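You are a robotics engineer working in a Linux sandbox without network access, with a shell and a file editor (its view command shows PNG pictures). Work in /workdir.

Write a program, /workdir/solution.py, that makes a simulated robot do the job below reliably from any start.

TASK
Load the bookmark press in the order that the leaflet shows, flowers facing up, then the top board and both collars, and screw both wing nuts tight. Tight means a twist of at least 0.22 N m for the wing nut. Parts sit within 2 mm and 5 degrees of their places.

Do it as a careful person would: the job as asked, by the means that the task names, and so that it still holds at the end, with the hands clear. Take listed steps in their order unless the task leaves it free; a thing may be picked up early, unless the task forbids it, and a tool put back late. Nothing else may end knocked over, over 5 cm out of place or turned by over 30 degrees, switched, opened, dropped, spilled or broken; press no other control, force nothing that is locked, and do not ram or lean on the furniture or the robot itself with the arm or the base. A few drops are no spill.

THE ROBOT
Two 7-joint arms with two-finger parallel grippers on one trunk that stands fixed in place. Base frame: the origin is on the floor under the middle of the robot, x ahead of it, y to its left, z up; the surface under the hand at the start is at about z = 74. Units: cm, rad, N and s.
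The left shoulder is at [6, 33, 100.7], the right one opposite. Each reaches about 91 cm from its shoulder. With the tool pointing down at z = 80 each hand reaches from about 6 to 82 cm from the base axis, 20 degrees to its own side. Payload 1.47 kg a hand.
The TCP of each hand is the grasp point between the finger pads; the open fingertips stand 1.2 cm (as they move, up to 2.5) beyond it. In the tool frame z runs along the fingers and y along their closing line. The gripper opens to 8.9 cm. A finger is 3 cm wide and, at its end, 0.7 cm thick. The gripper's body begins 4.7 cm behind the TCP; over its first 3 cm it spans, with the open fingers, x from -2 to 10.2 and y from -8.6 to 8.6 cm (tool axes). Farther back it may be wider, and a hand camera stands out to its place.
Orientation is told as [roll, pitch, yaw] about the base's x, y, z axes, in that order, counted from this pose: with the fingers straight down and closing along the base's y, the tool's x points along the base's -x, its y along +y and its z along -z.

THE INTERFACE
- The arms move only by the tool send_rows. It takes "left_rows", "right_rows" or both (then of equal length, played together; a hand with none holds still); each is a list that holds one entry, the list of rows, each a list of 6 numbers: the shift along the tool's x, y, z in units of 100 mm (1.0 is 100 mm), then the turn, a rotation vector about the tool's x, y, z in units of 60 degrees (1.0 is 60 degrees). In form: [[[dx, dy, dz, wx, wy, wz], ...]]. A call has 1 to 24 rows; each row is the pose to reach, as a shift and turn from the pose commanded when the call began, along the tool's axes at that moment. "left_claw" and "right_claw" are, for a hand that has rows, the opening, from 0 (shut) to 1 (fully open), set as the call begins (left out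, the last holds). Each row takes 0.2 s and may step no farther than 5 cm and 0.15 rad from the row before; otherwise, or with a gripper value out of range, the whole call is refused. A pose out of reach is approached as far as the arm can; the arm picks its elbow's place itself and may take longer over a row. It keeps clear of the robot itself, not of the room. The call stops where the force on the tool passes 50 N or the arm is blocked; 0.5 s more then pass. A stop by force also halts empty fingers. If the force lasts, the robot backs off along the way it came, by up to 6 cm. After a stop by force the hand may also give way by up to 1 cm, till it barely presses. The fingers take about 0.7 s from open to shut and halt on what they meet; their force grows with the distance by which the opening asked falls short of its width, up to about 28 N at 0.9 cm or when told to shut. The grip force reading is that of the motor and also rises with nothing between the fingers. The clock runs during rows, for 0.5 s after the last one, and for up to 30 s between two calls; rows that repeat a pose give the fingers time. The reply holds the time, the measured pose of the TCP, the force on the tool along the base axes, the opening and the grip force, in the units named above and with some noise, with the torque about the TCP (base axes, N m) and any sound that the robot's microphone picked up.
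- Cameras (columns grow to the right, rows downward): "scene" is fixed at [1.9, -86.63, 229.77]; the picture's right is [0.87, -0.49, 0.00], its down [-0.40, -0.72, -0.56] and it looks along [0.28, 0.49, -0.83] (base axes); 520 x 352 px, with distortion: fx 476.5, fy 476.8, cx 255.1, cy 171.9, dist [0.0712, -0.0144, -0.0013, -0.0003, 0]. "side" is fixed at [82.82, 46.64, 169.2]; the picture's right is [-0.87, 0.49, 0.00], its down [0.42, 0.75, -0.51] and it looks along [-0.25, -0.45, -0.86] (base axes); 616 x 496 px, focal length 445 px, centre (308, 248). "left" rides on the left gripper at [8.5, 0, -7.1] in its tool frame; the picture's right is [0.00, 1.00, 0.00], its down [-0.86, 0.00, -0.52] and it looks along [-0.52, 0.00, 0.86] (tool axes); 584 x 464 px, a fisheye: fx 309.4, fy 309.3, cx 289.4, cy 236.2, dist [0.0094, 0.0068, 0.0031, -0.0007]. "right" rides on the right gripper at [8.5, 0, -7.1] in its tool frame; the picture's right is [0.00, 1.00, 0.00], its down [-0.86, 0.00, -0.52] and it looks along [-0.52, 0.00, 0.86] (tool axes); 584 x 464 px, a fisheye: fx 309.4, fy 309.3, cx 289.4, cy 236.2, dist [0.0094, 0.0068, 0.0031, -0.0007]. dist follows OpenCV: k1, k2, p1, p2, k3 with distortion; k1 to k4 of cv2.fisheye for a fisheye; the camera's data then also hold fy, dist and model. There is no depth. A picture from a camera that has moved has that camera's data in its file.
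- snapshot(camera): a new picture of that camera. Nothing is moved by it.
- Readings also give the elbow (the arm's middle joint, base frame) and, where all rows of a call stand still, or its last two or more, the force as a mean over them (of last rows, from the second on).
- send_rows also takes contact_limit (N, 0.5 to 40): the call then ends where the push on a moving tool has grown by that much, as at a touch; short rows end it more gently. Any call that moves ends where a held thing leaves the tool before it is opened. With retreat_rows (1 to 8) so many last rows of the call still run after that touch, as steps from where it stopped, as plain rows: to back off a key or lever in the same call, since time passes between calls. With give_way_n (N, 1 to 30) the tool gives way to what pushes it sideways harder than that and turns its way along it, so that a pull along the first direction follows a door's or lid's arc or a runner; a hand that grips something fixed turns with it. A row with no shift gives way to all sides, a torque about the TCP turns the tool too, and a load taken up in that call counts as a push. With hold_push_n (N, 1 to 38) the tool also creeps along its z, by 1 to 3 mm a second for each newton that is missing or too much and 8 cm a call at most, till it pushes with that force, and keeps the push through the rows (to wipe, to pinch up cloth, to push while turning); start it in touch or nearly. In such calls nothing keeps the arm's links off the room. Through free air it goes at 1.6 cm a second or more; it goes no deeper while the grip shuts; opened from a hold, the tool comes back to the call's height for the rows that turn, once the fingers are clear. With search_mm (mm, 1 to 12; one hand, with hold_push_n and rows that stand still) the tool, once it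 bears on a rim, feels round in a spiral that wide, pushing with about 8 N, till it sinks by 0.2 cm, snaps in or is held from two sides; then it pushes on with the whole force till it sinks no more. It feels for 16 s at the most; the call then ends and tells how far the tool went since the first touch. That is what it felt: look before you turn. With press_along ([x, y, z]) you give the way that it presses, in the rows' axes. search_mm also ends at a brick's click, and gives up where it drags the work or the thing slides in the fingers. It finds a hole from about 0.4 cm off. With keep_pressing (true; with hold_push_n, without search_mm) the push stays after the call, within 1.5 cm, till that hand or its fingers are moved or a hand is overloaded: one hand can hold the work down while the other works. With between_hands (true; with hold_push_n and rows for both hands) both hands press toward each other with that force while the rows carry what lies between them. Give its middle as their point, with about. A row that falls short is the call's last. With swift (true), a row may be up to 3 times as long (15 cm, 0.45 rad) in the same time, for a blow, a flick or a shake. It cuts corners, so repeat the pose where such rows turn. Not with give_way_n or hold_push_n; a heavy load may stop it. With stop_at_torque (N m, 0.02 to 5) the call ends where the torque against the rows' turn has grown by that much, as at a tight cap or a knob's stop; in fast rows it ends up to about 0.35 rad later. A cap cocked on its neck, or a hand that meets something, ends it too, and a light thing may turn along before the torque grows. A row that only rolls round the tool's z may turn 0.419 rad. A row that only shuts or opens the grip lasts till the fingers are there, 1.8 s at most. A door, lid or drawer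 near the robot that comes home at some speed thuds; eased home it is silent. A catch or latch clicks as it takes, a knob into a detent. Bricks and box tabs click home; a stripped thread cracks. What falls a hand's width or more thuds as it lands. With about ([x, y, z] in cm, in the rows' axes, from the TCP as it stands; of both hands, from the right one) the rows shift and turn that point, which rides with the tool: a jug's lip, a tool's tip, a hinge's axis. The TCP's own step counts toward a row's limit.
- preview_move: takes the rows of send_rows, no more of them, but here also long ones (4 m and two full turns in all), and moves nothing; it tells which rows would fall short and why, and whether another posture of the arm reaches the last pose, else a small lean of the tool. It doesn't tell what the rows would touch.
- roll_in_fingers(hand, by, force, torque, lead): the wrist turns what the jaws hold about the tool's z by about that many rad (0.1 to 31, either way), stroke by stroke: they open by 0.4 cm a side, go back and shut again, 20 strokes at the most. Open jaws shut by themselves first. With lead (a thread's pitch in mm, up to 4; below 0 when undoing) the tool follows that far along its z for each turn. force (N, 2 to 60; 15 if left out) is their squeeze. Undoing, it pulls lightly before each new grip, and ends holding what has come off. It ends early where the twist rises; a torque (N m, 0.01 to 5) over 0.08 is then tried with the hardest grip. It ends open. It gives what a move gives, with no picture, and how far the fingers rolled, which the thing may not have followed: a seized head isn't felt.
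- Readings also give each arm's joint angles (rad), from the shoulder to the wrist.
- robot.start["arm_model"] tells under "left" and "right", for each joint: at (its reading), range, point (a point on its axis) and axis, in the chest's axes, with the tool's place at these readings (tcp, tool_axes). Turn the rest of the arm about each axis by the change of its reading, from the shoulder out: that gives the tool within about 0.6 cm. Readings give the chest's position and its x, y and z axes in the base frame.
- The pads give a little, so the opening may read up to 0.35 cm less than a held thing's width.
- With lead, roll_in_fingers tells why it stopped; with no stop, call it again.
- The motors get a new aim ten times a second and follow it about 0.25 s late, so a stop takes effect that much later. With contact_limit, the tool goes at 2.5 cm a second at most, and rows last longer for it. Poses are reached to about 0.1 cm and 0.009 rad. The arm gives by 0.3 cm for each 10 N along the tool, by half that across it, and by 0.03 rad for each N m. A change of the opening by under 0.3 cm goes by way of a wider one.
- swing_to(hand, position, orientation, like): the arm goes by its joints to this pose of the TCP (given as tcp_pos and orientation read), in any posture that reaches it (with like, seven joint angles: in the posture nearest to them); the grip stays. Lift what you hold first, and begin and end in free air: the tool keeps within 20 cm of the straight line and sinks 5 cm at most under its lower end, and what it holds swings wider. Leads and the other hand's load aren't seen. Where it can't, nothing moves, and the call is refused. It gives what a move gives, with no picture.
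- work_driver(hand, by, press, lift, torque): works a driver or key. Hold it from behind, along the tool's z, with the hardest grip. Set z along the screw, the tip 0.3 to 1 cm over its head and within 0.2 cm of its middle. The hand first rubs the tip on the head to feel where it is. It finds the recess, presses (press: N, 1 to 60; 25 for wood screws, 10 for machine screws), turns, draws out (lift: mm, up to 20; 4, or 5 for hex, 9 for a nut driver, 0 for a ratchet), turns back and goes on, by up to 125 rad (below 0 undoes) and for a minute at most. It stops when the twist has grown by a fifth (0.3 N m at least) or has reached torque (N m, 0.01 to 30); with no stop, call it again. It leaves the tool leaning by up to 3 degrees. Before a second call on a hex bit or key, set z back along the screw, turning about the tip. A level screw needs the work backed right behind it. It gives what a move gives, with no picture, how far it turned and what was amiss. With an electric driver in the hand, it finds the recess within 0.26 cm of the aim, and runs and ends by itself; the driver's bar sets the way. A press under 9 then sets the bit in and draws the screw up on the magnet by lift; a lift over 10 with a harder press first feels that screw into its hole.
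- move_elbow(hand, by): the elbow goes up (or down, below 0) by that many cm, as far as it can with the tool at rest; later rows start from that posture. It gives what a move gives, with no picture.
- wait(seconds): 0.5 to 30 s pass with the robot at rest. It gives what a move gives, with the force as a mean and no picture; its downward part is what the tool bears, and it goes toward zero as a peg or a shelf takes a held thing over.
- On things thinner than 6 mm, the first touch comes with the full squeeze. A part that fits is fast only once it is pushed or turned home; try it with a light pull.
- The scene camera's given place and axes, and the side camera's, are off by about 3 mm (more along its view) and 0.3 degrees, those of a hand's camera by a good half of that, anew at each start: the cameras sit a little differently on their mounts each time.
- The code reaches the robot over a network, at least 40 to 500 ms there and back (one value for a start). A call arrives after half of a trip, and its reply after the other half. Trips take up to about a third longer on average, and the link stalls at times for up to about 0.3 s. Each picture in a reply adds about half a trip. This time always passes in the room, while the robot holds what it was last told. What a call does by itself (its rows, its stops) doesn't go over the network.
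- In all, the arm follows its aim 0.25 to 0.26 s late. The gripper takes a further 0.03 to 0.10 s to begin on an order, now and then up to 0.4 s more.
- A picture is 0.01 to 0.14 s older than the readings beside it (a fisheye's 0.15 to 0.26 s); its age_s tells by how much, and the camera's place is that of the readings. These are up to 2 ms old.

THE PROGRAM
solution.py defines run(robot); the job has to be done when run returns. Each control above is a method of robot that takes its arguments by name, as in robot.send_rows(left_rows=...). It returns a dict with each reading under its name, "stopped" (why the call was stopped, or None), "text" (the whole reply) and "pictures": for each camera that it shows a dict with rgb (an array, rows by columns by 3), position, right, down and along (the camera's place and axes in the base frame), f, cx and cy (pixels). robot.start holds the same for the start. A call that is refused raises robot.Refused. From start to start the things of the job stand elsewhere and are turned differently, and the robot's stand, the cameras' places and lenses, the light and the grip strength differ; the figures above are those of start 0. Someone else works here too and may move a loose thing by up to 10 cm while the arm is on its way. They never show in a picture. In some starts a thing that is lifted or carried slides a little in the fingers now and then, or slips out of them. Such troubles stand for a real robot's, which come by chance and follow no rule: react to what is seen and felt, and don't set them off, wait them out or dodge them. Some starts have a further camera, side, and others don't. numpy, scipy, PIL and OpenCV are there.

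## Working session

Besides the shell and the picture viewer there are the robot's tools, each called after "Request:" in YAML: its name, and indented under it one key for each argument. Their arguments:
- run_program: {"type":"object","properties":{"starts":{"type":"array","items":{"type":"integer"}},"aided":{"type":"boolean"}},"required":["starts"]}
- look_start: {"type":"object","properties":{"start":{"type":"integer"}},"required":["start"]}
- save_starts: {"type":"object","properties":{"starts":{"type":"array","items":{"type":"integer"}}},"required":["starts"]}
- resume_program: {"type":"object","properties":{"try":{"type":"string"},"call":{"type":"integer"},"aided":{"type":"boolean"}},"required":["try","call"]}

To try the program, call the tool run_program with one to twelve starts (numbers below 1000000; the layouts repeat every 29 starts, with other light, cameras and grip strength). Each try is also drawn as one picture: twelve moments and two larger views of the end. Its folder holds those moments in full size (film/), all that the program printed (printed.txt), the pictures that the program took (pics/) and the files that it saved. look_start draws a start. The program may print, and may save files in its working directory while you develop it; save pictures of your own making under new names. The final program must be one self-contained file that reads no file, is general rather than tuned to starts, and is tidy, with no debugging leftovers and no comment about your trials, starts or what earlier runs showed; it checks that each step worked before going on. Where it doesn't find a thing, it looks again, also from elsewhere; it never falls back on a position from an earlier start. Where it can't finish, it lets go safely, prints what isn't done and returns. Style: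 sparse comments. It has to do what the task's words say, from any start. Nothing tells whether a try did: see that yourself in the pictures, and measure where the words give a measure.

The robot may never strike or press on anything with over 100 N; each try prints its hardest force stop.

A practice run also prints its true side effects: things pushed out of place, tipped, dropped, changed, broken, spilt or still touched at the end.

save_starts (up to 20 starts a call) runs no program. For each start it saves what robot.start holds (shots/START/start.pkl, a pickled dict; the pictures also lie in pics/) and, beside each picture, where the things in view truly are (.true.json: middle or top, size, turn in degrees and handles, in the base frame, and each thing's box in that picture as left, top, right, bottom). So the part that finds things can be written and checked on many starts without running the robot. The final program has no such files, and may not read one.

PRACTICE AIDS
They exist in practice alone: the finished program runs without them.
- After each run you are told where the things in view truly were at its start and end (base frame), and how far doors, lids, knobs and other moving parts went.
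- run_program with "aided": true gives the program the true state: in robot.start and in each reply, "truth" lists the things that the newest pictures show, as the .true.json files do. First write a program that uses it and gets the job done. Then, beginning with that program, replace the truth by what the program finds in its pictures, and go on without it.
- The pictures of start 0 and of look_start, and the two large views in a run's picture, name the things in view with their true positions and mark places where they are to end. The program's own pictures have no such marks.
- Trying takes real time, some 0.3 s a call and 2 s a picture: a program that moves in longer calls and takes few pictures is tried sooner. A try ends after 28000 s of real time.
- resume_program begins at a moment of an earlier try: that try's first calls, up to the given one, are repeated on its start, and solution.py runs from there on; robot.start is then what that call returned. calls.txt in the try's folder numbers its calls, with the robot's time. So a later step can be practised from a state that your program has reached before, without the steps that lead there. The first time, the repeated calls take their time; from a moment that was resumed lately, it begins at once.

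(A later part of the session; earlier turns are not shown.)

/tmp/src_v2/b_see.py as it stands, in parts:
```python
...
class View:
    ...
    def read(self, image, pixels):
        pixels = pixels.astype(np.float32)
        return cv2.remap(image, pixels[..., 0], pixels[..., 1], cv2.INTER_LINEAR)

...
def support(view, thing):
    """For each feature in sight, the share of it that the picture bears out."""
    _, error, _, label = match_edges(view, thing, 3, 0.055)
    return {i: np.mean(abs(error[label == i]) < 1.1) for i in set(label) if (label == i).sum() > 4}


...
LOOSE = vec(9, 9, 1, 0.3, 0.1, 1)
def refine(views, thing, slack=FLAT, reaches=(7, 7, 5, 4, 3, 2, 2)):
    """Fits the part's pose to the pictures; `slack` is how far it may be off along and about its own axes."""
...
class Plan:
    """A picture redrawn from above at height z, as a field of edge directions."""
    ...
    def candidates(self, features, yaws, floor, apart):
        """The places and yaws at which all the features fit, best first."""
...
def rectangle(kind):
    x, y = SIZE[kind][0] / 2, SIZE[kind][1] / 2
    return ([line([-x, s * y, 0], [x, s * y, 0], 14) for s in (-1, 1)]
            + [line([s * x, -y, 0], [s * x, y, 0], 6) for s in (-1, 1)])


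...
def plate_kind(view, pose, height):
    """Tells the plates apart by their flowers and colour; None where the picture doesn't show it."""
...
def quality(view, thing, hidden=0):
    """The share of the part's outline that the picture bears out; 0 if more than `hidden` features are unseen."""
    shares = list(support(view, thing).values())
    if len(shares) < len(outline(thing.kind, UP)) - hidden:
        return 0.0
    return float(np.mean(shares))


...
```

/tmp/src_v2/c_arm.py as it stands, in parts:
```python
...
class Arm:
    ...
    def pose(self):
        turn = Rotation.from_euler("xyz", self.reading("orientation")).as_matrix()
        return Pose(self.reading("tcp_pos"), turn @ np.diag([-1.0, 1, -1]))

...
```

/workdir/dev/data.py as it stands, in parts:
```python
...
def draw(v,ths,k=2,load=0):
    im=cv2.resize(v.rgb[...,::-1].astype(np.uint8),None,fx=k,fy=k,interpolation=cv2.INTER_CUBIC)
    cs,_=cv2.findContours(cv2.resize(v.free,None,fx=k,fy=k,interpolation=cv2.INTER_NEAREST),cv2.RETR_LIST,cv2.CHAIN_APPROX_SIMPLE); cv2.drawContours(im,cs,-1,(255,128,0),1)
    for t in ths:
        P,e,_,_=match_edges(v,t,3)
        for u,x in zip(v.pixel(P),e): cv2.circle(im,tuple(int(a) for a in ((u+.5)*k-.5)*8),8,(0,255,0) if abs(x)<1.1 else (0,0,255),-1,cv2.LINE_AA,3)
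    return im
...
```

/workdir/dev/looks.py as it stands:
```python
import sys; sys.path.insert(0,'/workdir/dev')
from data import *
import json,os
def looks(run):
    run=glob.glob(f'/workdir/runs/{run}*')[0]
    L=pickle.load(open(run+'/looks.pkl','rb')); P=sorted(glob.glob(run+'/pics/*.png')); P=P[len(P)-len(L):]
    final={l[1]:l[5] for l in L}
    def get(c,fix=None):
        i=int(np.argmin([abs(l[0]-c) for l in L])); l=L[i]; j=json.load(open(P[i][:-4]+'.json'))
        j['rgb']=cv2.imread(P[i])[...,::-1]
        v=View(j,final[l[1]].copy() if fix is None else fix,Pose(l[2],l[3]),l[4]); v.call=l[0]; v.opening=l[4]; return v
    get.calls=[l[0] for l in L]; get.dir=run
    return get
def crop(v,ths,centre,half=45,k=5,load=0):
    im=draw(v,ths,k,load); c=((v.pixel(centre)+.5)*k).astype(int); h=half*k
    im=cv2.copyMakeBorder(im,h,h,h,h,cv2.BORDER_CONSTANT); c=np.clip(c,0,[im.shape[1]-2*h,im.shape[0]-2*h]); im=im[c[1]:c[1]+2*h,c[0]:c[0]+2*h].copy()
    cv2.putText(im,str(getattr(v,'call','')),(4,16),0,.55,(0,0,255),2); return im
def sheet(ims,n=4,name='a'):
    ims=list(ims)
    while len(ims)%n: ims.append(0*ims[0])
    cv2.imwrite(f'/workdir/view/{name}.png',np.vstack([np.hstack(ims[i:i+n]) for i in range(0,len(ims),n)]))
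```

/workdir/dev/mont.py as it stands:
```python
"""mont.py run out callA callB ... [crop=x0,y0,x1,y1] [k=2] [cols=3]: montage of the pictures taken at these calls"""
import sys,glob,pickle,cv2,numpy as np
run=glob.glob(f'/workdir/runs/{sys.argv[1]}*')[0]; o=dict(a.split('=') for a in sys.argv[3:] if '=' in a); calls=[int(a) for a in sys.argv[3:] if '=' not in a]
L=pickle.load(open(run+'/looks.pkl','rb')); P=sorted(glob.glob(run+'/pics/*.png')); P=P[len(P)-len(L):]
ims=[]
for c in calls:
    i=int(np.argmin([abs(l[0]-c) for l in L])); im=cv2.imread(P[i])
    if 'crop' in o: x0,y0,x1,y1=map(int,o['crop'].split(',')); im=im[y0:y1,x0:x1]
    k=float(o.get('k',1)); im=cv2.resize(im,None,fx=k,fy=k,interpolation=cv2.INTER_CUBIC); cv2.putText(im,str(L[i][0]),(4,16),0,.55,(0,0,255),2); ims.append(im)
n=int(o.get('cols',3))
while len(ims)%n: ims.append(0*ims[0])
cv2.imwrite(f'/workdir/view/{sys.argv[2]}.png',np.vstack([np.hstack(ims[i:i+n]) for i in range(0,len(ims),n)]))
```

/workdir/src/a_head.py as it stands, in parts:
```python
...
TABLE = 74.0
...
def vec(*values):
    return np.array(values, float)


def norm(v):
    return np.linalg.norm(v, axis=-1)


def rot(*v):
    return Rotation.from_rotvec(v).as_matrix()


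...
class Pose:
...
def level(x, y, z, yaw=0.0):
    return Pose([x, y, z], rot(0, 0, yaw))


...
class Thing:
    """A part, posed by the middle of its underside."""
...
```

```bash
cd /workdir; tail -32 runs/014_start43/log.txt | cut -c1-220; echo; tail -25 runs/014_start44/log.txt | cut -c1-220
```

```text
[286] TIGHT 3 total 0.991 T [0.11 0.09 0.04] [-3.5  6.3 25.7] z 80.553 by hand 80.546 op 0.370
[287]  mv l 9 [ 37.49 -14.85  83.91] err [-0.01 -0.12  0.76] op 0.37 F [-4.1  6.8 26. ] Tz 0.06 sag 0.17 J7 0.52 {hold_push_n:25} 
[288] TIGHT 4 total 1.246 T [0.16 0.11 0.01] [-3.8  6.3 26.5] z 80.549 by hand 80.546 op 0.370
[289]  mv l 9 [ 37.51 -14.87  83.91] err [ 0.   -0.12  0.78] op 0.37 F [-2.7  6.2 25.1] Tz 0.04 sag 0.20 J7 0.29 {hold_push_n:25} 
[290] TIGHT 5 total 1.490 T [0.13 0.08 0.02] [-3.6  6.9 25.4] z 80.545 by hand 80.546 op 0.370
[291]  mv l 9 [ 37.53 -14.9   83.9 ] err [ 0.02 -0.13  0.74] op 0.37 F [-3.3  6.8 25. ] Tz 0.02 sag 0.22 J7 0.06 {hold_push_n:25} 
[292] TIGHT 6 total 1.743 T [0.11 0.12 0.05] [-3.4  6.5 25.3] z 80.541 by hand 80.516 op 0.370
[293]  mv l 9 [ 37.55 -14.96  83.88] err [ 0.03 -0.17  0.73] op 0.37 F [-2.4  7.5 24.9] Tz 0.01 sag 0.23 J7 -0.17 {hold_push_n:25} 
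[294] TIGHT 7 total 1.991 T [0.04 0.12 0.03] [-3.4  7.8 25.7] z 80.537 by hand 80.516 op 0.370
[295]  mv l 9 [ 37.56 -14.96  83.87] err [ 0.04 -0.15  0.74] op 0.37 F [-0.7  4.9 25.3] Tz 0.02 sag 0.26 J7 -0.40 {hold_push_n:25} 
[296] TIGHT 8 total 2.241 T [0.15 0.15 0.02] [-0.9  4.  25.3] z 80.533 by hand 80.506 op 0.370
[297]  mv l 9 [ 37.59 -14.96  83.87] err [ 0.06 -0.13  0.76] op 0.37 F [-1.5  4.  25.6] Tz 0.04 sag 0.31 J7 -0.64 {hold_push_n:25} 
[298] TIGHT 9 total 2.497 T [0.09 0.13 0.01] [-1.8  3.9 24.7] z 80.529 by hand 80.506 op 0.370
[299]  mv l 9 [ 37.61 -14.98  83.87] err [ 0.08 -0.14  0.77] op 0.37 F [-1.4  4.5 24.4] Tz 0.04 sag 0.33 J7 -0.86 {hold_push_n:25} 
[300] TIGHT 10 total 2.741 T [0.1  0.13 0.08] [-0.2  4.6 25.2] z 80.525 by hand 80.506 op 0.370
[301]  mv l 9 [ 37.62 -15.    83.86] err [ 0.08 -0.14  0.72] op 0.37 F [-0.5  3.8 24.7] Tz 0.02 sag 0.37 J7 -1.09 {hold_push_n:25} 
[302] TIGHT 11 total 2.993 T [0.1  0.15 0.05] [-0.8  5.  25.8] z 80.521 by hand 80.496 op 0.370
[303]  mv l 9 [ 37.62 -15.02  83.88] err [ 0.07 -0.15  0.76] op 0.37 F [-0.9  3.9 25.3] Tz 0.02 sag 0.39 J7 -1.32 {hold_push_n:25} 
[304] TIGHT 12 total 3.243 T [0.15 0.17 0.07] [-0.4  4.  25.3] z 80.517 by hand 80.516 op 0.370
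[305]  mv l 9 [ 37.62 -15.04  83.87] err [ 0.07 -0.15  0.75] op 0.37 F [ 0.8  3.6 25.3] Tz 0.06 sag 0.42 J7 -1.54 {hold_push_n:25} 
[306] TIGHT 13 total 3.490 T [0.1  0.16 0.07] [ 1.1  3.4 24.9] z 80.514 by hand 80.506 op 0.370
[307]  mv l 9 [ 37.62 -15.07  83.87] err [ 0.06 -0.16  0.76] op 0.37 F [ 1.8  3.3 25.3] Tz 0.03 sag 0.46 J7 -1.77 {hold_push_n:25} 
[308] TIGHT 14 total 3.742 T [ 0.11 -0.05  0.05] [ 1.2  2.7 25.2] z 80.509 by hand 80.506 op 0.370
[309]  mv l 7 [ 37.61 -15.04  83.88] err [ 0.05 -0.12 -0.04] op 0.37 F [ 3.2 -2.8 10.8] Tz -0.01 sag 0.46 J7 -1.77  
[310]  mv l 11 [ 37.31 -14.68  83.08] err [-0.25  0.25 -0.67] op 5.01 F [-0.3 -0.6  0.2] Tz 0.00 sag 0.10 J7 1.11 {left_claw:0.564} 
[311] nutfit [ 37.663 -14.65   80.509] [ 0.159 -0.018 -0.   ] dyaw 0.071 {0:0.375 1:0.400 2:0.500 3:0.500}
[311]   lidyaw 6.439 [ 46.284 -13.434  78.299] {0:0.053 1:0.143 2:0.118 4:0.417}
[312]  mv l 2 [ 37.27 -14.39  83.28] err [-0.23  0.24 -0.74] op 5.01 F [-0.3  0.3  0.1] Tz -0.01 sag 0.10 J7 1.11  
[313]  mv l 4 [ 37.17 -14.44  83.29] err [-0.32  0.18 -0.56] op 1.45 F [-1.2 -1.8  0.3] Tz -0.03 sag 0.10 J7 1.11 {left_claw:0.000} 
[314]  mv l 4 [ 37.29 -14.38  83.3 ] err [-0.2   0.24 -0.55] op 4.99 F [0.3 0.2 0.2] Tz 0.01 sag 0.10 J7 1.11 {left_claw:0.564} 
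[315]  mv l 7 [ 37.32 -14.36  87.34] err [-0.17  0.26 -0.51] op 4.99 F [ 0.   0.2 -0.4] Tz -0.02 sag 0.09 J7 1.10  
[316]  mv l 21 [ 27.01  46.19 101.94] err [ 0.01  0.19 -0.06] op 8.90 F [ 0.   0.4 -0.2] Tz 0.00 sag 0.58 J7 0.45 {left_claw:1.000} 

[310]  mv r 9 [28.72 -4.05 83.82] err [-0.22  0.09  0.7 ] op 0.34 F [-8.2 -3.7 23.7] Tz 0.06 sag 0.05 J7 0.27 {hold_push_n:25} 
[311] TIGHT 19 total 4.989 T [-0.09  0.1   0.03] [-9.  -3.6 23.9] z 80.483 by hand 80.458 op 0.340
[312]  mv r 9 [28.72 -3.99 83.84] err [-0.21  0.14  0.73] op 0.34 F [-10.8  -3.   25.7] Tz 0.03 sag 0.04 J7 0.52 {hold_push_n:25} 
[313] TIGHT 20 total 5.233 T [-0.05  0.12  0.01] [-10.8  -2.5  26. ] z 80.480 by hand 80.478 op 0.340
[314]  mv r 9 [28.7  -3.91 83.82] err [-0.23  0.21  0.75] op 0.34 F [-9.5  0.6 24.5] Tz -0.04 sag 0.04 J7 0.77 {hold_push_n:25} 
[315] TIGHT 21 total 5.487 T [-0.03  0.18 -0.02] [-8.7 -0.1 24.2] z 80.476 by hand 80.458 op 0.340
[316]  mv r 9 [28.74 -3.85 83.83] err [-0.18  0.25  0.75] op 0.34 F [-9.5  0.6 24.4] Tz 0.07 sag 0.04 J7 1.01 {hold_push_n:25} 
[317] TIGHT 22 total 5.736 T [-0.06  0.11  0.02] [-8.7 -0.1 24.7] z 80.472 by hand 80.468 op 0.340
[318]  mv r 9 [28.77 -3.79 83.83] err [-0.15  0.29  0.73] op 0.34 F [-7.9  1.2 25.4] Tz 0.07 sag 0.04 J7 1.26 {hold_push_n:25} 
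[319] TIGHT 23 total 5.984 T [0.   0.25 0.01] [-8.4  1.7 26.1] z 80.468 by hand 80.468 op 0.340
[320]  mv r 9 [28.82 -3.74 83.82] err [-0.1   0.32  0.75] op 0.34 F [-8.2  2.  22.5] Tz 0.02 sag 0.06 J7 1.51 {hold_push_n:25} 
[321] TIGHT 24 total 6.233 T [-0.02  0.25  0.  ] [-7.9  3.5 22.4] z 80.464 by hand 80.458 op 0.340
[322]  mv r 9 [28.89 -3.72 83.83] err [-0.03  0.32  0.69] op 0.34 F [-8.   2.5 24.1] Tz 0.10 sag 0.06 J7 1.76 {hold_push_n:25} 
[323] TIGHT 25 total 6.485 T [-0.08  0.14  0.  ] [-6.8  2.6 24. ] z 80.460 by hand 80.468 op 0.340
[324]  mv r 9 [28.97 -3.69 83.82] err [0.05 0.33 0.71] op 0.34 F [-5.7  2.7 26. ] Tz 0.12 sag 0.06 J7 2.00 {hold_push_n:25} 
[325] TIGHT 26 total 6.736 T [-0.03  0.16  0.04] [-5.5  2.2 26.1] z 80.456 by hand 80.458 op 0.340
[326]  mv r 7 [28.92 -4.06 83.85] err [-0.01 -0.06 -0.02] op 0.34 F [0.8 5.7 5. ] Tz 0.09 sag 0.06 J7 1.99  
[327]  mv r 11 [28.8  -4.46 83.39] err [-0.13 -0.45 -0.4 ] op 5.05 F [0.1 0.7 0.5] Tz -0.02 sag 0.02 J7 -1.11 {right_claw:0.564} 
[328] nutfit [29.038 -4.103 80.457] [0.095 0.037 0.001] dyaw -0.006 {0:0.950 1:1.000 2:0.500 3:1.000}
[328]   lidyaw 2.313 [37.778 -3.796 78.301] {0:0.312 1:0.643 2:0.344 3:0.357 4:0.500 5:0.083}
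[329]  mv r 2 [28.94 -4.52 83.54] err [-0.1  -0.42 -0.43] op 5.05 F [-1.  -0.4 -0.7] Tz 0.02 sag 0.02 J7 -1.10  
[330]  mv r 4 [28.97 -4.49 83.57] err [-0.06 -0.36 -0.29] op 1.47 F [0.9 1.2 0.5] Tz -0.04 sag 0.02 J7 -1.10 {right_claw:0.000} 
[331]  mv r 4 [28.97 -4.49 83.58] err [-0.06 -0.36 -0.27] op 4.99 F [ 0.3 -0.1  0.7] Tz -0.01 sag 0.02 J7 -1.10 {right_claw:0.564} 
[332]  mv r 7 [28.86 -4.52 87.37] err [-0.17 -0.39 -0.48] op 4.99 F [-0.2  0.   0.2] Tz 0.03 sag 0.05 J7 -1.12  
[333]  mv r 24 [ 26.89 -46.37 101.77] err [-0.11 -0.37 -0.23] op 8.86 F [ 0.7 -0.1 -0.2] Tz -0.01 sag 0.15 J7 0.10 {right_claw:1.000} 
```

```bash
cd /workdir; tail -32 runs/014_start42/log.txt | cut -c1-220; grep -h "elbow\|TEXT" runs/014*/log.txt | cut -c1-250 | head -20
```

```text
[131] DONE blue
[131] fetch felt [71.664 24.033 75.19 ] left True cost 0.000 skew 0 [-0.    -0.     1.885]
[132]  mv r 19 [ 26.97 -46.07 101.97] err [-0.03 -0.07 -0.03] op 8.89 F [0.3 0.  0. ] Tz -0.03 sag 0.17 J7 0.14 {right_claw:1.000} 
[133] elbow 0.250 [-0.02  -0.002 -0.058] time_s: 289.5left_tcp_pos: [26.98, 46.0, 101.94]left_orientation: [-0.002, -0.001, -2.59]left_ft_force: [-0.6, 0.1, -0.4]left_wrist_torque: [-0.01, -0.02, 0.01]left_opening: 8.89l
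[134]  mv l 20 [71.67 24.02 82.07] err [ 0.   -0.02 -0.  ] op 8.89 F [-0.1  0.6  0.4] Tz -0.02 sag 0.02 J7 -1.28 {left_claw:1.000} 
[135] seen felt [71.641 24.055 75.196] [-0.023  0.022  0.006] dyaw -0.000 tilt 0.000 {0:0.938 1:0.857 2:0.844 3:1.000 4:0.917 5:0.833}
[136]  mv l 9 [71.59 24.13 78.86] err [-0.05  0.08  0.08] op 6.60 F [-0.4 -0.3  0.1] Tz 0.02 sag 0.02 J7 -1.28 {left_claw:0.745} 
[137]  mv l 6 [71.61 24.18 77.13] err [-0.03  0.13  0.05] op 6.60 F [ 0.  -0.2  0.2] Tz -0.02 sag 0.03 J7 -1.28 {contact_limit:4.000} 
[138]  mv l 4 [71.62 24.17 77.16] err [-0.02  0.09  0.07] op 5.20 F [0.3 0.4 2.5] Tz 0.02 sag 0.03 J7 -1.28 {left_claw:0.000} 
[139]  mv l 9 [71.68 24.08 79.54] err [ 0.04  0.   -0.05] op 5.20 F [-0.4 -0.1  0.2] Tz 0.02 sag 0.03 J7 -1.28  
[140] held felt q 1.000 [ 0.144 -0.     1.966] rv [-0.    -0.005 -0.002] {0:1.000 2:1.000 4:1.000 5:1.000}
[141]  mv l 24 [60.81  0.71 85.55] err [1.38 3.17 1.38] op 0.00 F [-1.6 -2.1  0.2] Tz 0.01 sag 0.19 J7 0.59  stopped in row 17 (left hand): the held thing left the tool; the commanded pose is now the
[142] LOST felt [61.165  1.076 83.554]
[143]  mv l 11 [61.34  1.34 96.06] err [0.17 0.26 0.06] op 8.92 F [ 0.3  0.2 -0.6] Tz 0.01 sag 0.09 J7 -0.04 {left_claw:1.000} 
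[145]  mv l 10 [61.34  1.31 99.95] err [ 0.17  0.23 -0.05] op 8.92 F [-0.5  0.4 -0.5] Tz -0.01 sag 0.21 J7 1.11 {left_claw:1.000} 
[147]  mv l 19 [61.3   1.36 99.95] err [ 0.13  0.28 -0.05] op 8.92 F [ 1.1 -0.4  0.2] Tz 0.02 sag 0.03 J7 -1.18 {left_claw:1.000} 
[149]  mv l 20 [ 46.87  36.05 103.99] err [-0.13  0.05 -0.01] op 8.92 F [ 0.6 -0.5  0.1] Tz -0.02 sag 0.09 J7 -0.00 {left_claw:1.000} 
[151]  mv l 11 [ 65.88  36.21 104.06] err [-0.12  0.21  0.06] op 8.92 F [ 0.2 -0.1 -0.4] Tz -0.02 sag 0.03 J7 -0.09 {left_claw:1.000} 
[152] fetch felt [61.972  3.906 75.445] left False cost 8.760 skew 0.550 [ 6.793 -0.341  2.117]
[153]  mv l 16 [67.93  7.63 82.31] err [ 0.05  0.22 -0.02] op 8.92 F [-0.7  0.1 -0.2] Tz 0.01 sag 0.17 J7 1.16 {left_claw:1.000} 
[155]  mv l 8 [66.2  12.17 86.28] err [ 0.06  0.05 -0.05] op 8.92 F [-0.4  0.4  0. ] Tz 0.01 sag 0.14 J7 1.10 {left_claw:1.000} 
[157]  mv l 8 [67.93  7.6  82.41] err [0.04 0.17 0.08] op 8.92 F [ 0.3 -0.1 -0.4] Tz -0.01 sag 0.15 J7 1.15 {left_claw:1.000} 
[157] seen felt [62.032  3.957 75.558] [0.059 0.05  0.112] dyaw 0.008 tilt 0.640 {0:0.852 2:1.000 3:1.000 5:1.000}
[157] LOST felt [61.972  3.906 75.445]
[158]  mv l 20 [62.1   4.02 95.99] err [ 0.13  0.11 -0.01] op 8.92 F [0.5 0.1 0. ] Tz -0.02 sag 0.02 J7 0.01 {left_claw:1.000} 
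[160]  mv l 10 [ 62.1    3.94 100.  ] err [0.13 0.03 0.  ] op 8.92 F [ 0.4 -0.9 -0.2] Tz 0.00 sag 0.11 J7 1.16 {left_claw:1.000} 
[162]  mv l 19 [ 62.09   4.06 100.09] err [0.12 0.15 0.09] op 8.92 F [ 0.8 -0.2 -0.2] Tz -0.03 sag 0.13 J7 -1.13 {left_claw:1.000} 
[164]  mv l 19 [ 46.87  35.99 103.99] err [-0.13 -0.01 -0.01] op 8.92 F [-0.2  1.2  0.2] Tz -0.01 sag 0.05 J7 -0.04 {left_claw:1.000} 
[166]  mv l 11 [ 65.91  36.13 104.02] err [-0.09  0.13  0.02] op 8.92 F [ 0.3 -0.3 -0.6] Tz -0.01 sag 0.01 J7 -0.08 {left_claw:1.000} 
[168]  mv l 4 [ 65.91  36.13 104.03] err [-0.08  0.12  0.03] op 8.92 F [1.  0.2 0.6] Tz -0.02 sag 0.01 J7 -0.08 {left_claw:1.000} 
[169]  mv l 7 [ 65.88  36.12 108.01] err [-0.11  0.11  0.01] op 8.92 F [-0.3 -0.7 -0.9] Tz 0.00 sag 0.01 J7 -0.08  
[170]  mv l 16 [ 26.84  45.85 101.96] err [-0.16 -0.15 -0.04] op 8.92 F [ 0.7 -0.1  0.7] Tz -0.05 sag 0.23 J7 0.18 {left_claw:1.000} 
[133] elbow 0.250 [-0.02  -0.002 -0.058] time_s: 289.5left_tcp_pos: [26.98, 46.0, 101.94]left_orientation: [-0.002, -0.001, -2.59]left_ft_force: [-0.6, 0.1, -0.4]left_wrist_torque: [-0.01, -0.02, 0.01]left_opening: 8.89left_grip_force:
[125] elbow 0.095 [ 0.056 -0.002  0.008] time_s: 265.0left_tcp_pos: [27.06, 46.0, 102.01]left_orientation: [-0.002, -0.002, -2.594]left_ft_force: [0.3, -0.3, 0.6]left_wrist_torque: [0.0, 0.01, 0.01]left_opening: 8.86left_grip_force: 0.
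```

```bash
cd /workdir; python dev/mont.py 014_start42 a 144 146 148 152 154 156 cols=3; sed -n '/nut sunk/,$p' runs/014_start43/log.txt | cut -c1-200 | head -64
```

```text
[219] nut sunk [-0.077 -0.002 -0.29 ]
[219] LIMIT 0.350
[220]  mv l 2 [ 38.04 -14.59  83.72] err [-0.07 -0.   -0.05] op 1.45 F [0.2 0.9 2.8] Tz -0.02 sag 0.43 J7 -1.26  
[221]  mv l 11 [ 38.14 -14.57  83.56] err [ 0.04  0.02 -0.15] op 5.00 F [-0.1  0.7  0. ] Tz -0.01 sag 0.07 J7 1.63 {left_claw:0.564} 
[222] nutfit [ 38.014 -14.552  81.009] [-0.086 -0.007  0.002] dyaw 0.013 {0:1.000 1:1.000 2:0.857 3:0.929}
[222]   lidyaw 8.738 [ 46.645 -13.081  78.302] {0:0.958 1:0.500 2:1.000 4:0.083}
[223]  mv l 7 [ 38.01 -14.46  84.42] err [-0.    0.09 -0.1 ] op 5.00 F [0.9 0.3 0.1] Tz -0.02 sag 0.07 J7 1.64  
[224]  mv l 4 [ 38.06 -14.5   84.49] err [0.05 0.04 0.01] op 0.37 F [ 2.3 -2.   0.1] Tz -0.01 sag 0.07 J7 1.65 {left_claw:0.000} 
[225]  mv l 23 [ 38.01 -14.55  84.44] err [-0.   -0.01 -0.04] op 0.37 F [-0.7  2.1  8.1] Tz 0.01 sag 0.39 J7 -1.26 {hold_push_n:8 stop_at_torque:0.080} 
[225] STROKE 0 turned 3.141 z 80.959 by hand 81.076 None
[226]  mv l 2 [ 38.01 -14.55  84.44] err [-0.   -0.   -0.05] op 0.37 F [ 0.9 -1.8  2.5] Tz 0.04 sag 0.39 J7 -1.26  
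[227]  mv l 11 [ 37.93 -14.55  84.27] err [-0.08 -0.   -0.17] op 4.99 F [-0.2 -0.4  0.1] Tz 0.01 sag 0.06 J7 1.64 {left_claw:0.564} 
[228] nutfit [ 37.92  -14.608  80.96 ] [-0.094 -0.057  0.001] dyaw -0.002 {0:0.950 1:1.000 2:0.643 3:0.929}
[228]   lidyaw 7.891 [ 46.564 -13.211  78.313] {0:1.000 1:0.500 2:0.950 4:0.417}
[229]  mv l 2 [ 37.95 -14.61  84.28] err [ 0.03 -0.   -0.19] op 4.99 F [-0.9 -0.2 -0.4] Tz 0.01 sag 0.07 J7 1.64  
[230]  mv l 4 [ 37.95 -14.67  84.46] err [ 0.03 -0.06  0.05] op 0.36 F [-0.2 -0.2  1.8] Tz 0.05 sag 0.07 J7 1.64 {left_claw:0.000} 
[231]  mv l 23 [ 38.13 -14.57  84.37] err [ 0.21  0.04 -0.04] op 0.36 F [1.2 2.7 6.3] Tz 0.02 sag 0.39 J7 -1.27 {hold_push_n:8 stop_at_torque:0.080} 
[231] STROKE 1 turned 3.143 z 80.910 by hand 81.007 None
[232]  mv l 2 [ 38.13 -14.57  84.37] err [ 0.19  0.04 -0.05] op 0.36 F [2.5 1.2 4. ] Tz 0.05 sag 0.39 J7 -1.27  
[233]  mv l 11 [ 37.94 -14.63  84.21] err [-0.01 -0.02 -0.14] op 4.98 F [ 0.7 -0.8 -0.8] Tz 0.04 sag 0.05 J7 1.64 {left_claw:0.564} 
[234] nutfit [ 37.937 -14.633  80.911] [ 0.016 -0.025  0.001] dyaw 0.007 {0:1.000 1:1.000 2:0.571 3:0.857}
[234]   lidyaw 8.527 [ 46.601 -13.161  78.314] {0:1.000 1:0.500 2:0.895 4:0.417}
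[235]  mv l 2 [ 37.92 -14.58  84.31] err [-0.02  0.05 -0.11] op 4.98 F [-0.9  0.  -0.4] Tz -0.02 sag 0.05 J7 1.64  
[236]  mv l 4 [ 37.89 -14.61  84.4 ] err [-0.05  0.02  0.01] op 0.35 F [ 2.3 -1.3  1.8] Tz 0.01 sag 0.06 J7 1.64 {left_claw:0.000} 
[237]  mv l 23 [ 38.1  -14.53  84.32] err [ 0.16  0.1  -0.07] op 0.35 F [3.6 2.8 7.2] Tz 0.02 sag 0.37 J7 -1.27 {hold_push_n:8 stop_at_torque:0.080} 
[237] STROKE 2 turned 3.141 z 80.861 by hand 80.958 None
[238]  mv l 2 [ 38.1  -14.52  84.32] err [ 0.15  0.1  -0.05] op 0.35 F [3.4 1.  4.3] Tz 0.03 sag 0.37 J7 -1.27  
[239]  mv l 11 [ 37.87 -14.55  84.19] err [-0.08  0.07 -0.11] op 4.99 F [ 0.6  0.1 -0.4] Tz 0.03 sag 0.06 J7 1.64 {left_claw:0.564} 
[240] nutfit [ 37.883 -14.621  80.862] [-0.053  0.012  0.001] dyaw -0.012 {0:0.950 1:1.000 2:0.643 3:0.929}
[240]   lidyaw 7.796 [ 46.526 -13.22   78.312] {0:0.889 1:0.571 2:0.900 4:0.417}
[241]  mv l 2 [ 37.79 -14.56  84.19] err [-0.09  0.06 -0.18] op 4.99 F [ 0.5 -0.2 -0.3] Tz -0.01 sag 0.06 J7 1.62  
[242]  mv l 4 [ 37.84 -14.64  84.34] err [-0.03 -0.02  0.03] op 0.37 F [ 0.6 -1.6  2.7] Tz 0.00 sag 0.06 J7 1.62 {left_claw:0.000} 
[243]  mv l 23 [ 38.08 -14.49  84.28] err [ 0.21  0.13 -0.03] op 0.37 F [4.9 1.5 7.3] Tz 0.03 sag 0.37 J7 -1.28 {hold_push_n:8 stop_at_torque:0.080} 
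[243] STROKE 3 turned 3.135 z 80.813 by hand 80.916 None
[244]  mv l 2 [ 38.08 -14.49  84.28] err [ 0.19  0.12 -0.05] op 0.37 F [4.8 1.9 4.3] Tz 0.03 sag 0.37 J7 -1.28  
[245]  mv l 11 [ 37.8  -14.52  84.15] err [-0.1   0.08 -0.11] op 5.03 F [ 0.9  0.5 -1.4] Tz 0.02 sag 0.07 J7 1.62 {left_claw:0.564} 
[246] nutfit [ 37.908 -14.488  80.814] [0.025 0.134 0.001] dyaw 0.008 {0:1.000 1:1.000 2:0.643 3:0.857}
[246]   lidyaw 8.288 [ 46.533 -13.057  78.306] {0:1.000 1:0.500 2:0.947 4:0.583}
[247]  mv l 2 [ 37.78 -14.53  84.27] err [-0.13 -0.04 -0.05] op 5.03 F [-0.2 -0.3  0. ] Tz -0.01 sag 0.05 J7 1.63  
[248]  mv l 4 [ 37.8  -14.5   84.25] err [-0.1  -0.01 -0.06] op 0.36 F [-0.1 -0.2 -0.1] Tz 0.00 sag 0.05 J7 1.63 {left_claw:0.000} 
[249]  mv l 23 [ 38.   -14.44  84.16] err [ 0.1   0.05 -0.15] op 0.36 F [0.9 2.6 7.2] Tz 0.03 sag 0.37 J7 -1.28 {hold_push_n:8 stop_at_torque:0.080} 
[249] STROKE 4 turned 3.133 z 80.764 by hand 80.797 None
[250]  mv l 2 [ 38.   -14.44  84.16] err [ 0.09  0.05 -0.05] op 0.36 F [2.2 0.9 2.4] Tz 0.00 sag 0.37 J7 -1.28  
[251]  mv l 11 [ 37.81 -14.49  84.04] err [-0.1  -0.   -0.12] op 5.00 F [-0.2  0.1  0.2] Tz 0.02 sag 0.04 J7 1.62 {left_claw:0.564} 
[252] nutfit [ 37.827 -14.543  80.765] [-0.082 -0.055  0.001] dyaw 0.000 {0:0.975 1:1.000 2:1.000 3:1.000}
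[252]   lidyaw 7.855 [ 46.454 -13.156  78.314] {0:0.962 1:0.571 2:0.950 4:0.333}
[253]  mv l 2 [ 37.75 -14.57  84.13] err [-0.08 -0.03 -0.14] op 5.00 F [-0.7  0.  -0.1] Tz -0.02 sag 0.04 J7 1.62  
[254]  mv l 4 [ 37.77 -14.64  84.28] err [-0.05 -0.09  0.05] op 0.35 F [-1.3 -0.4  2.2] Tz 0.01 sag 0.05 J7 1.63 {left_claw:0.000} 
[255]  mv l 23 [ 38.04 -14.45  84.22] err [ 0.22  0.1  -0.01] op 0.35 F [2.8 2.4 6.5] Tz 0.05 sag 0.35 J7 -1.27 {hold_push_n:8 stop_at_torque:0.080} 
[255] STROKE 5 turned 3.134 z 80.715 by hand 80.858 None
[256]  mv l 2 [ 38.04 -14.45  84.22] err [ 0.2   0.09 -0.05] op 0.35 F [3.  0.1 3.3] Tz 0.02 sag 0.37 J7 -1.27  
[257]  mv l 11 [ 37.73 -14.54  83.99] err [-0.12 -0.01 -0.22] op 4.99 F [0.7 0.3 0.8] Tz 0.03 sag 0.04 J7 1.64 {left_claw:0.564} 
[258] nutfit [ 37.753 -14.608  80.716] [-0.073 -0.065  0.001] dyaw 0.006 {0:0.975 1:1.000 2:0.786 3:0.929}
[258]   lidyaw 7.709 [ 46.324 -13.262  78.313] {0:0.846 1:0.571 2:0.900 4:0.333}
[259]  mv l 2 [ 37.64 -14.62  84.  ] err [-0.11 -0.01 -0.23] op 4.99 F [-0.1  0.4 -0.5] Tz -0.01 sag 0.04 J7 1.64  
[260]  mv l 4 [ 37.68 -14.68  84.17] err [-0.06 -0.07  0.01] op 0.34 F [-0.8 -0.8  2.1] Tz 0.02 sag 0.05 J7 1.64 {left_claw:0.000} 
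[261]  mv l 23 [ 38.05 -14.51  84.13] err [ 0.31  0.1  -0.03] op 0.34 F [3.7 3.7 6.3] Tz 0.08 sag 0.37 J7 -1.27 {hold_push_n:8 stop_at_torque:0.080} 
[261] STROKE 6 turned 3.133 z 80.666 by hand 80.768 None
[262]  mv l 2 [ 37.95 -14.47  84.12] err [ 0.18  0.14 -0.06] op 0.34 F [3. 3. 4.] Tz 0.00 sag 0.37 J7 -1.27  
[263]  mv l 11 [ 37.69 -14.66  84.01] err [-0.09 -0.06 -0.1 ] op 5.00 F [ 0.5 -0.1  0. ] Tz -0.02 sag 0.04 J7 1.65 {left_claw:0.564} 
[264] nutfit [ 37.61  -14.677  80.668] [-0.143 -0.069  0.001] dyaw 0.016 {0:0.975 1:1.000 2:0.714 3:1.000}
[264]   lidyaw 10.401 [ 46.128 -12.931  78.313] {0:0.923 1:0.500 2:0.700 4:0.250}
[265]  mv l 2 [ 37.45 -14.74  84.01] err [-0.16 -0.06 -0.17] op 5.00 F [ 0.3 -0.1  0. ] Tz 0.00 sag 0.05 J7 1.66  
[266]  mv l 4 [ 37.47 -14.79  84.16] err [-0.13 -0.11  0.03] op 0.37 F [ 1.3 -1.2  1.7] Tz -0.06 sag 0.05 J7 1.66 {left_claw:0.000} 
```

View /workdir/view/a.png

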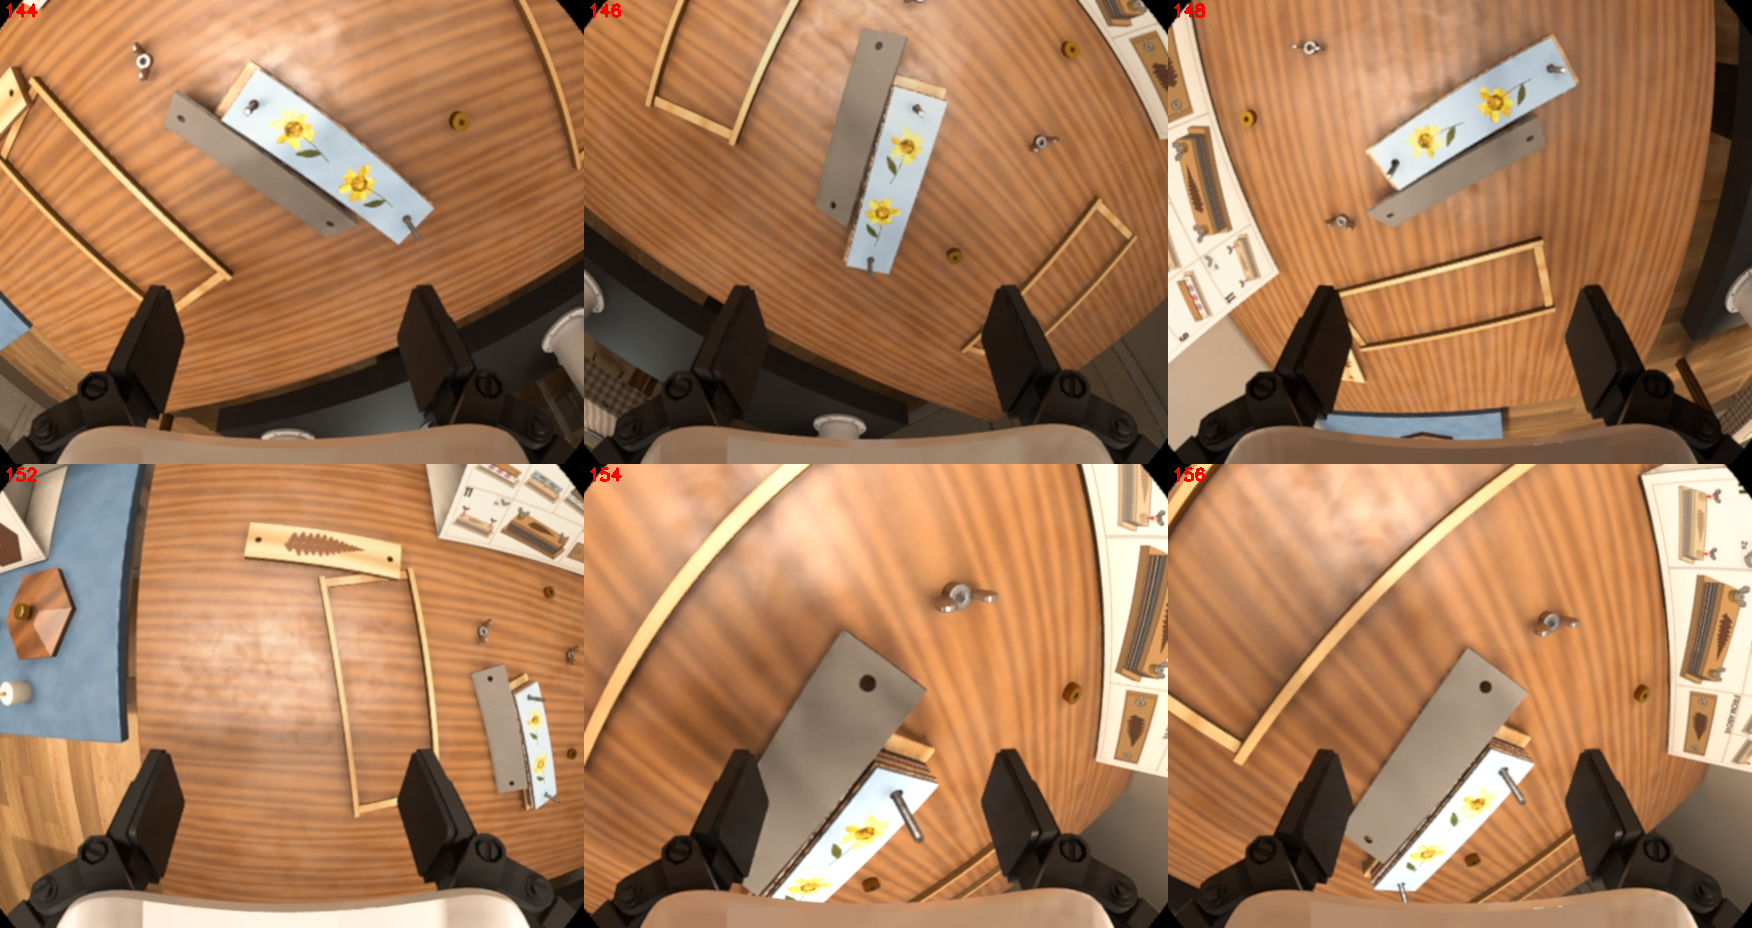

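```bash
cd /workdir; cat > /tmp/t1.py <<'EOF'
import sys; sys.path.insert(0,'/workdir/dev')
from looks import *
import time
L=looks('014_start42')
V=[L(c) for c in (144,146,148,152,154,156)]
t=Thing('felt',level(62,4,75.4,np.radians(22))*Pose([0,0,0],rot(-.6,0,0)))
t=refine(V,t,LOOSE,(9,7,5,4,3,2,2)); print(t.pose.p,t.pose.tilt,np.degrees(t.pose.yaw))
for v in V:
    print(v.call,{k:round(x,2) for k,x in support(v,t).items()},plate_kind(v,t.pose,.5))
    plan=Plan(v,TABLE+1.6,.3,.07)
    for sc,p,yaw in plan.candidates(rectangle('card'),np.arange(60)*np.pi/60,.15,2.5):
        if norm(p[:2]-t.pose.p[:2])<5:
            f=refine([v],Thing('card',level(*p[:2],p[2]-.4,yaw)),LOOSE,(4,4,3,3,2,2)); print('   ',round(sc,2),p,round(np.degrees(yaw)),f.pose.p,round(f.pose.tilt,2),round(quality(v,f),2))
sheet([draw(v,[t],1) for v in V],3)
EOF
python /tmp/t1.py
```

```text
[62.02  4.   75.51] 0.6032337074820493 22.389759602851296
144 {np.int64(0): np.float64(0.69), np.int64(1): np.float64(1.0), np.int64(2): np.float64(1.0), np.int64(3): np.float64(0.93), np.int64(4): np.float64(1.0), np.int64(5): np.float64(0.92)} felt
    0.27 [61.86  4.22 75.6 ] 15 [61.68  3.98 75.59] 0.1 0.16
    0.26 [63.96  0.92 75.6 ] 33 [64.02  0.93 75.27] 0.01 0.39
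    0.23 [57.96  2.12 75.6 ] 18 [58.1   1.68 76.35] 0.22 0.15
    0.23 [61.86  0.92 75.6 ] 3 [61.89  0.89 75.46] 0.13 0.12
146 {np.int64(0): np.float64(0.28), np.int64(1): np.float64(1.0), np.int64(2): np.float64(0.97), np.int64(3): np.float64(0.86), np.int64(4): np.float64(0.67), np.int64(5): np.float64(1.0)} felt
    0.35 [61.86  3.71 75.6 ] 21 [62.17  3.88 75.32] 0.33 0.44
    0.25 [64.26  0.11 75.6 ] 30 [64.39  0.14 74.59] 0.14 0.27
    0.23 [59.76  0.11 75.6 ] 0 [59.59  0.15 75.46] 0.15 0.12
    0.21 [58.26  4.61 75.6 ] 105 [58.38  4.15 75.27] 0.46 0.35
148 {np.int64(0): np.float64(0.72), np.int64(1): np.float64(1.0), np.int64(2): np.float64(1.0), np.int64(3): np.float64(1.0), np.int64(4): np.float64(1.0), np.int64(5): np.float64(1.0)} felt
    0.3 [65.1  0.5 75.6] 27 [65.19  0.31 76.27] 0.26 0.39
    0.26 [58.5  2.3 75.6] 18 [57.82  1.18 77.  ] 0.49 0.26
    0.24 [59.7  0.8 75.6] 6 [59.22  0.65 75.25] 0.19 0.28
152 {np.int64(0): np.float64(0.94), np.int64(1): np.float64(1.0), np.int64(2): np.float64(1.0), np.int64(3): np.float64(1.0), np.int64(4): np.float64(1.0), np.int64(5): np.float64(1.0)} felt
    0.41 [61.79  3.91 75.6 ] 18 [61.94  3.86 75.38] 0.64 0.98
    0.24 [65.39  6.01 75.6 ] 102 [65.31  5.92 75.2 ] 0.15 0.45
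154 {np.int64(0): np.float64(0.78), np.int64(2): np.float64(1.0), np.int64(3): np.float64(1.0), np.int64(5): np.float64(1.0)} felt
    0.22 [65.15  4.92 75.6 ] 108 [64.77  5.15 74.82] 0.08 0.22
    0.21 [62.75  3.42 75.6 ] 30 [61.81  4.78 77.11] 0.29 0.0
    0.19 [66.95  3.72 75.6 ] 72 [66.88  3.35 75.09] 0.05 0.15
156 {np.int64(0): np.float64(0.78), np.int64(1): np.float64(1.0), np.int64(2): np.float64(1.0), np.int64(3): np.float64(1.0), np.int64(4): np.float64(0.92), np.int64(5): np.float64(1.0)} felt
    0.29 [61.82  4.25 75.6 ] 15 [61.88  4.67 75.95] 0.07 0.29
    0.19 [66.02  5.75 75.6 ] 99 [65.92  5.65 74.59] 0.11 0.34
```

```bash
cd /workdir; cat > /tmp/t2.py <<'EOF'
import sys; sys.path.insert(0,'/workdir/dev')
from looks import *
import time,itertools
def fallen(views,kind,about):
    guesses=[]
    for v in views:
        plan=Plan(v,TABLE+2,.3,.07)
        c=[c for c in plan.candidates(rectangle('card'),np.arange(60)*np.pi/60,.15,2.5) if norm(c[1][:2]-about[:2])<14][:6]
        for (_,p,yaw),roll in itertools.product(c,(0,.55,-.55)):
            guesses.append(Thing(kind,level(*p[:2],p[2]-.4,yaw)*Pose([0,0,0],rot(roll,0,0))))
    out=[]
    for g in guesses:
        f=refine(views,g,vec(9,9,2,.4,.2,1),(16,14,12,10,8,6,4,3,2)); f.score=np.mean([quality(v,f,3) for v in views]); out.append(f)
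    return sorted(out,key=lambda t:-t.score)
for run,calls,about in (('014_start42',(144,146,148),vec(61.2,1.1,0)),('014_start42',(159,161,163),vec(62,3.9,0)),('013_start8',(168,170,172),vec(45.9,4.5,0))):
    L=looks(run); V=[L(c) for c in calls]; t0=time.time(); o=fallen(V,'felt',about); print(run,len(o),'%.1fs'%(time.time()-t0))
    for f in o[:8]: print('  ',f.pose.p,round(f.pose.tilt,2),round(np.degrees(f.pose.yaw)),round(f.score,2))
EOF
python /tmp/t2.py
```

```text
014_start42 54 4.2s
   [59.59 -2.51 77.28] 0.0 25 0.96
   [59.59 -2.51 77.28] 0.0 25 0.95
   [59.59 -2.51 77.28] 0.0 25 0.95
   [59.59 -2.51 77.28] 0.0 25 0.95
   [59.59 -2.51 77.28] 0.0 25 0.94
   [59.59 -2.51 77.28] 0.0 25 0.94
   [59.59 -2.51 77.28] 0.0 25 0.94
   [59.59 -2.51 77.28] 0.0 25 0.93
014_start42 54 4.0s
   [59.6  -2.52 77.31] 0.02 25 0.95
   [59.6  -2.52 77.31] 0.02 25 0.95
   [59.6  -2.52 77.31] 0.02 25 0.95
   [59.6  -2.52 77.31] 0.02 25 0.95
   [59.6  -2.52 77.31] 0.02 25 0.95
   [59.6  -2.52 77.31] 0.02 25 0.95
   [62.09  3.92 75.63] 0.57 23 0.76
   [62.09  3.9  75.67] 0.56 23 0.75
013_start8 51 3.8s
   [48.65  6.76 75.07] 0.42 141 0.91
   [48.65  6.76 75.07] 0.42 141 0.91
   [48.65  6.76 75.07] 0.42 141 0.91
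   [48.65  6.76 75.07] 0.42 141 0.91
   [48.65  6.76 75.07] 0.42 141 0.91
   [48.65  6.76 75.05] 0.41 141 0.9
   [48.65  6.76 75.07] 0.42 141 0.9
   [48.64  6.75 75.04] 0.41 141 0.89
```

```bash
cd /workdir; python - <<'EOF'
s=open('/tmp/t2.py').read()
s=s.replace("for f in o[:8]:","for f in [f for f in o if norm(f.pose.p[:2]-[59.6,-2.5])>1][:6]:").replace("<14][:6]","<14][:12]").replace(",.15,2.5)",",.12,1.8)")
open('/tmp/t2.py','w').write(s)
EOF
python /tmp/t2.py; python dev/mont.py 013_start8 a 168 170 172 cols=3
```

```text
014_start42 84 6.6s
   [62.08  3.96 75.6 ] 0.58 23 0.83
   [62.08  3.96 75.6 ] 0.59 23 0.82
   [62.08  3.96 75.6 ] 0.58 23 0.82
   [62.08  3.96 75.6 ] 0.58 23 0.82
   [62.08  3.96 75.6 ] 0.58 23 0.82
   [62.09  3.95 75.6 ] 0.58 23 0.81
014_start42 81 6.3s
   [62.09  3.92 75.63] 0.57 23 0.76
   [62.09  3.9  75.67] 0.56 23 0.75
   [62.09  3.92 75.63] 0.57 23 0.74
   [62.09  3.9  75.66] 0.56 23 0.74
   [62.09  3.92 75.62] 0.57 23 0.74
   [62.09  3.9  75.68] 0.56 23 0.72
013_start8 48 3.8s
   [48.65  6.76 75.07] 0.42 141 0.91
   [48.65  6.76 75.07] 0.42 141 0.91
   [48.65  6.76 75.07] 0.42 141 0.91
   [48.65  6.76 75.07] 0.42 141 0.91
   [48.65  6.76 75.07] 0.42 141 0.91
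   [48.65  6.76 75.05] 0.41 141 0.9
```

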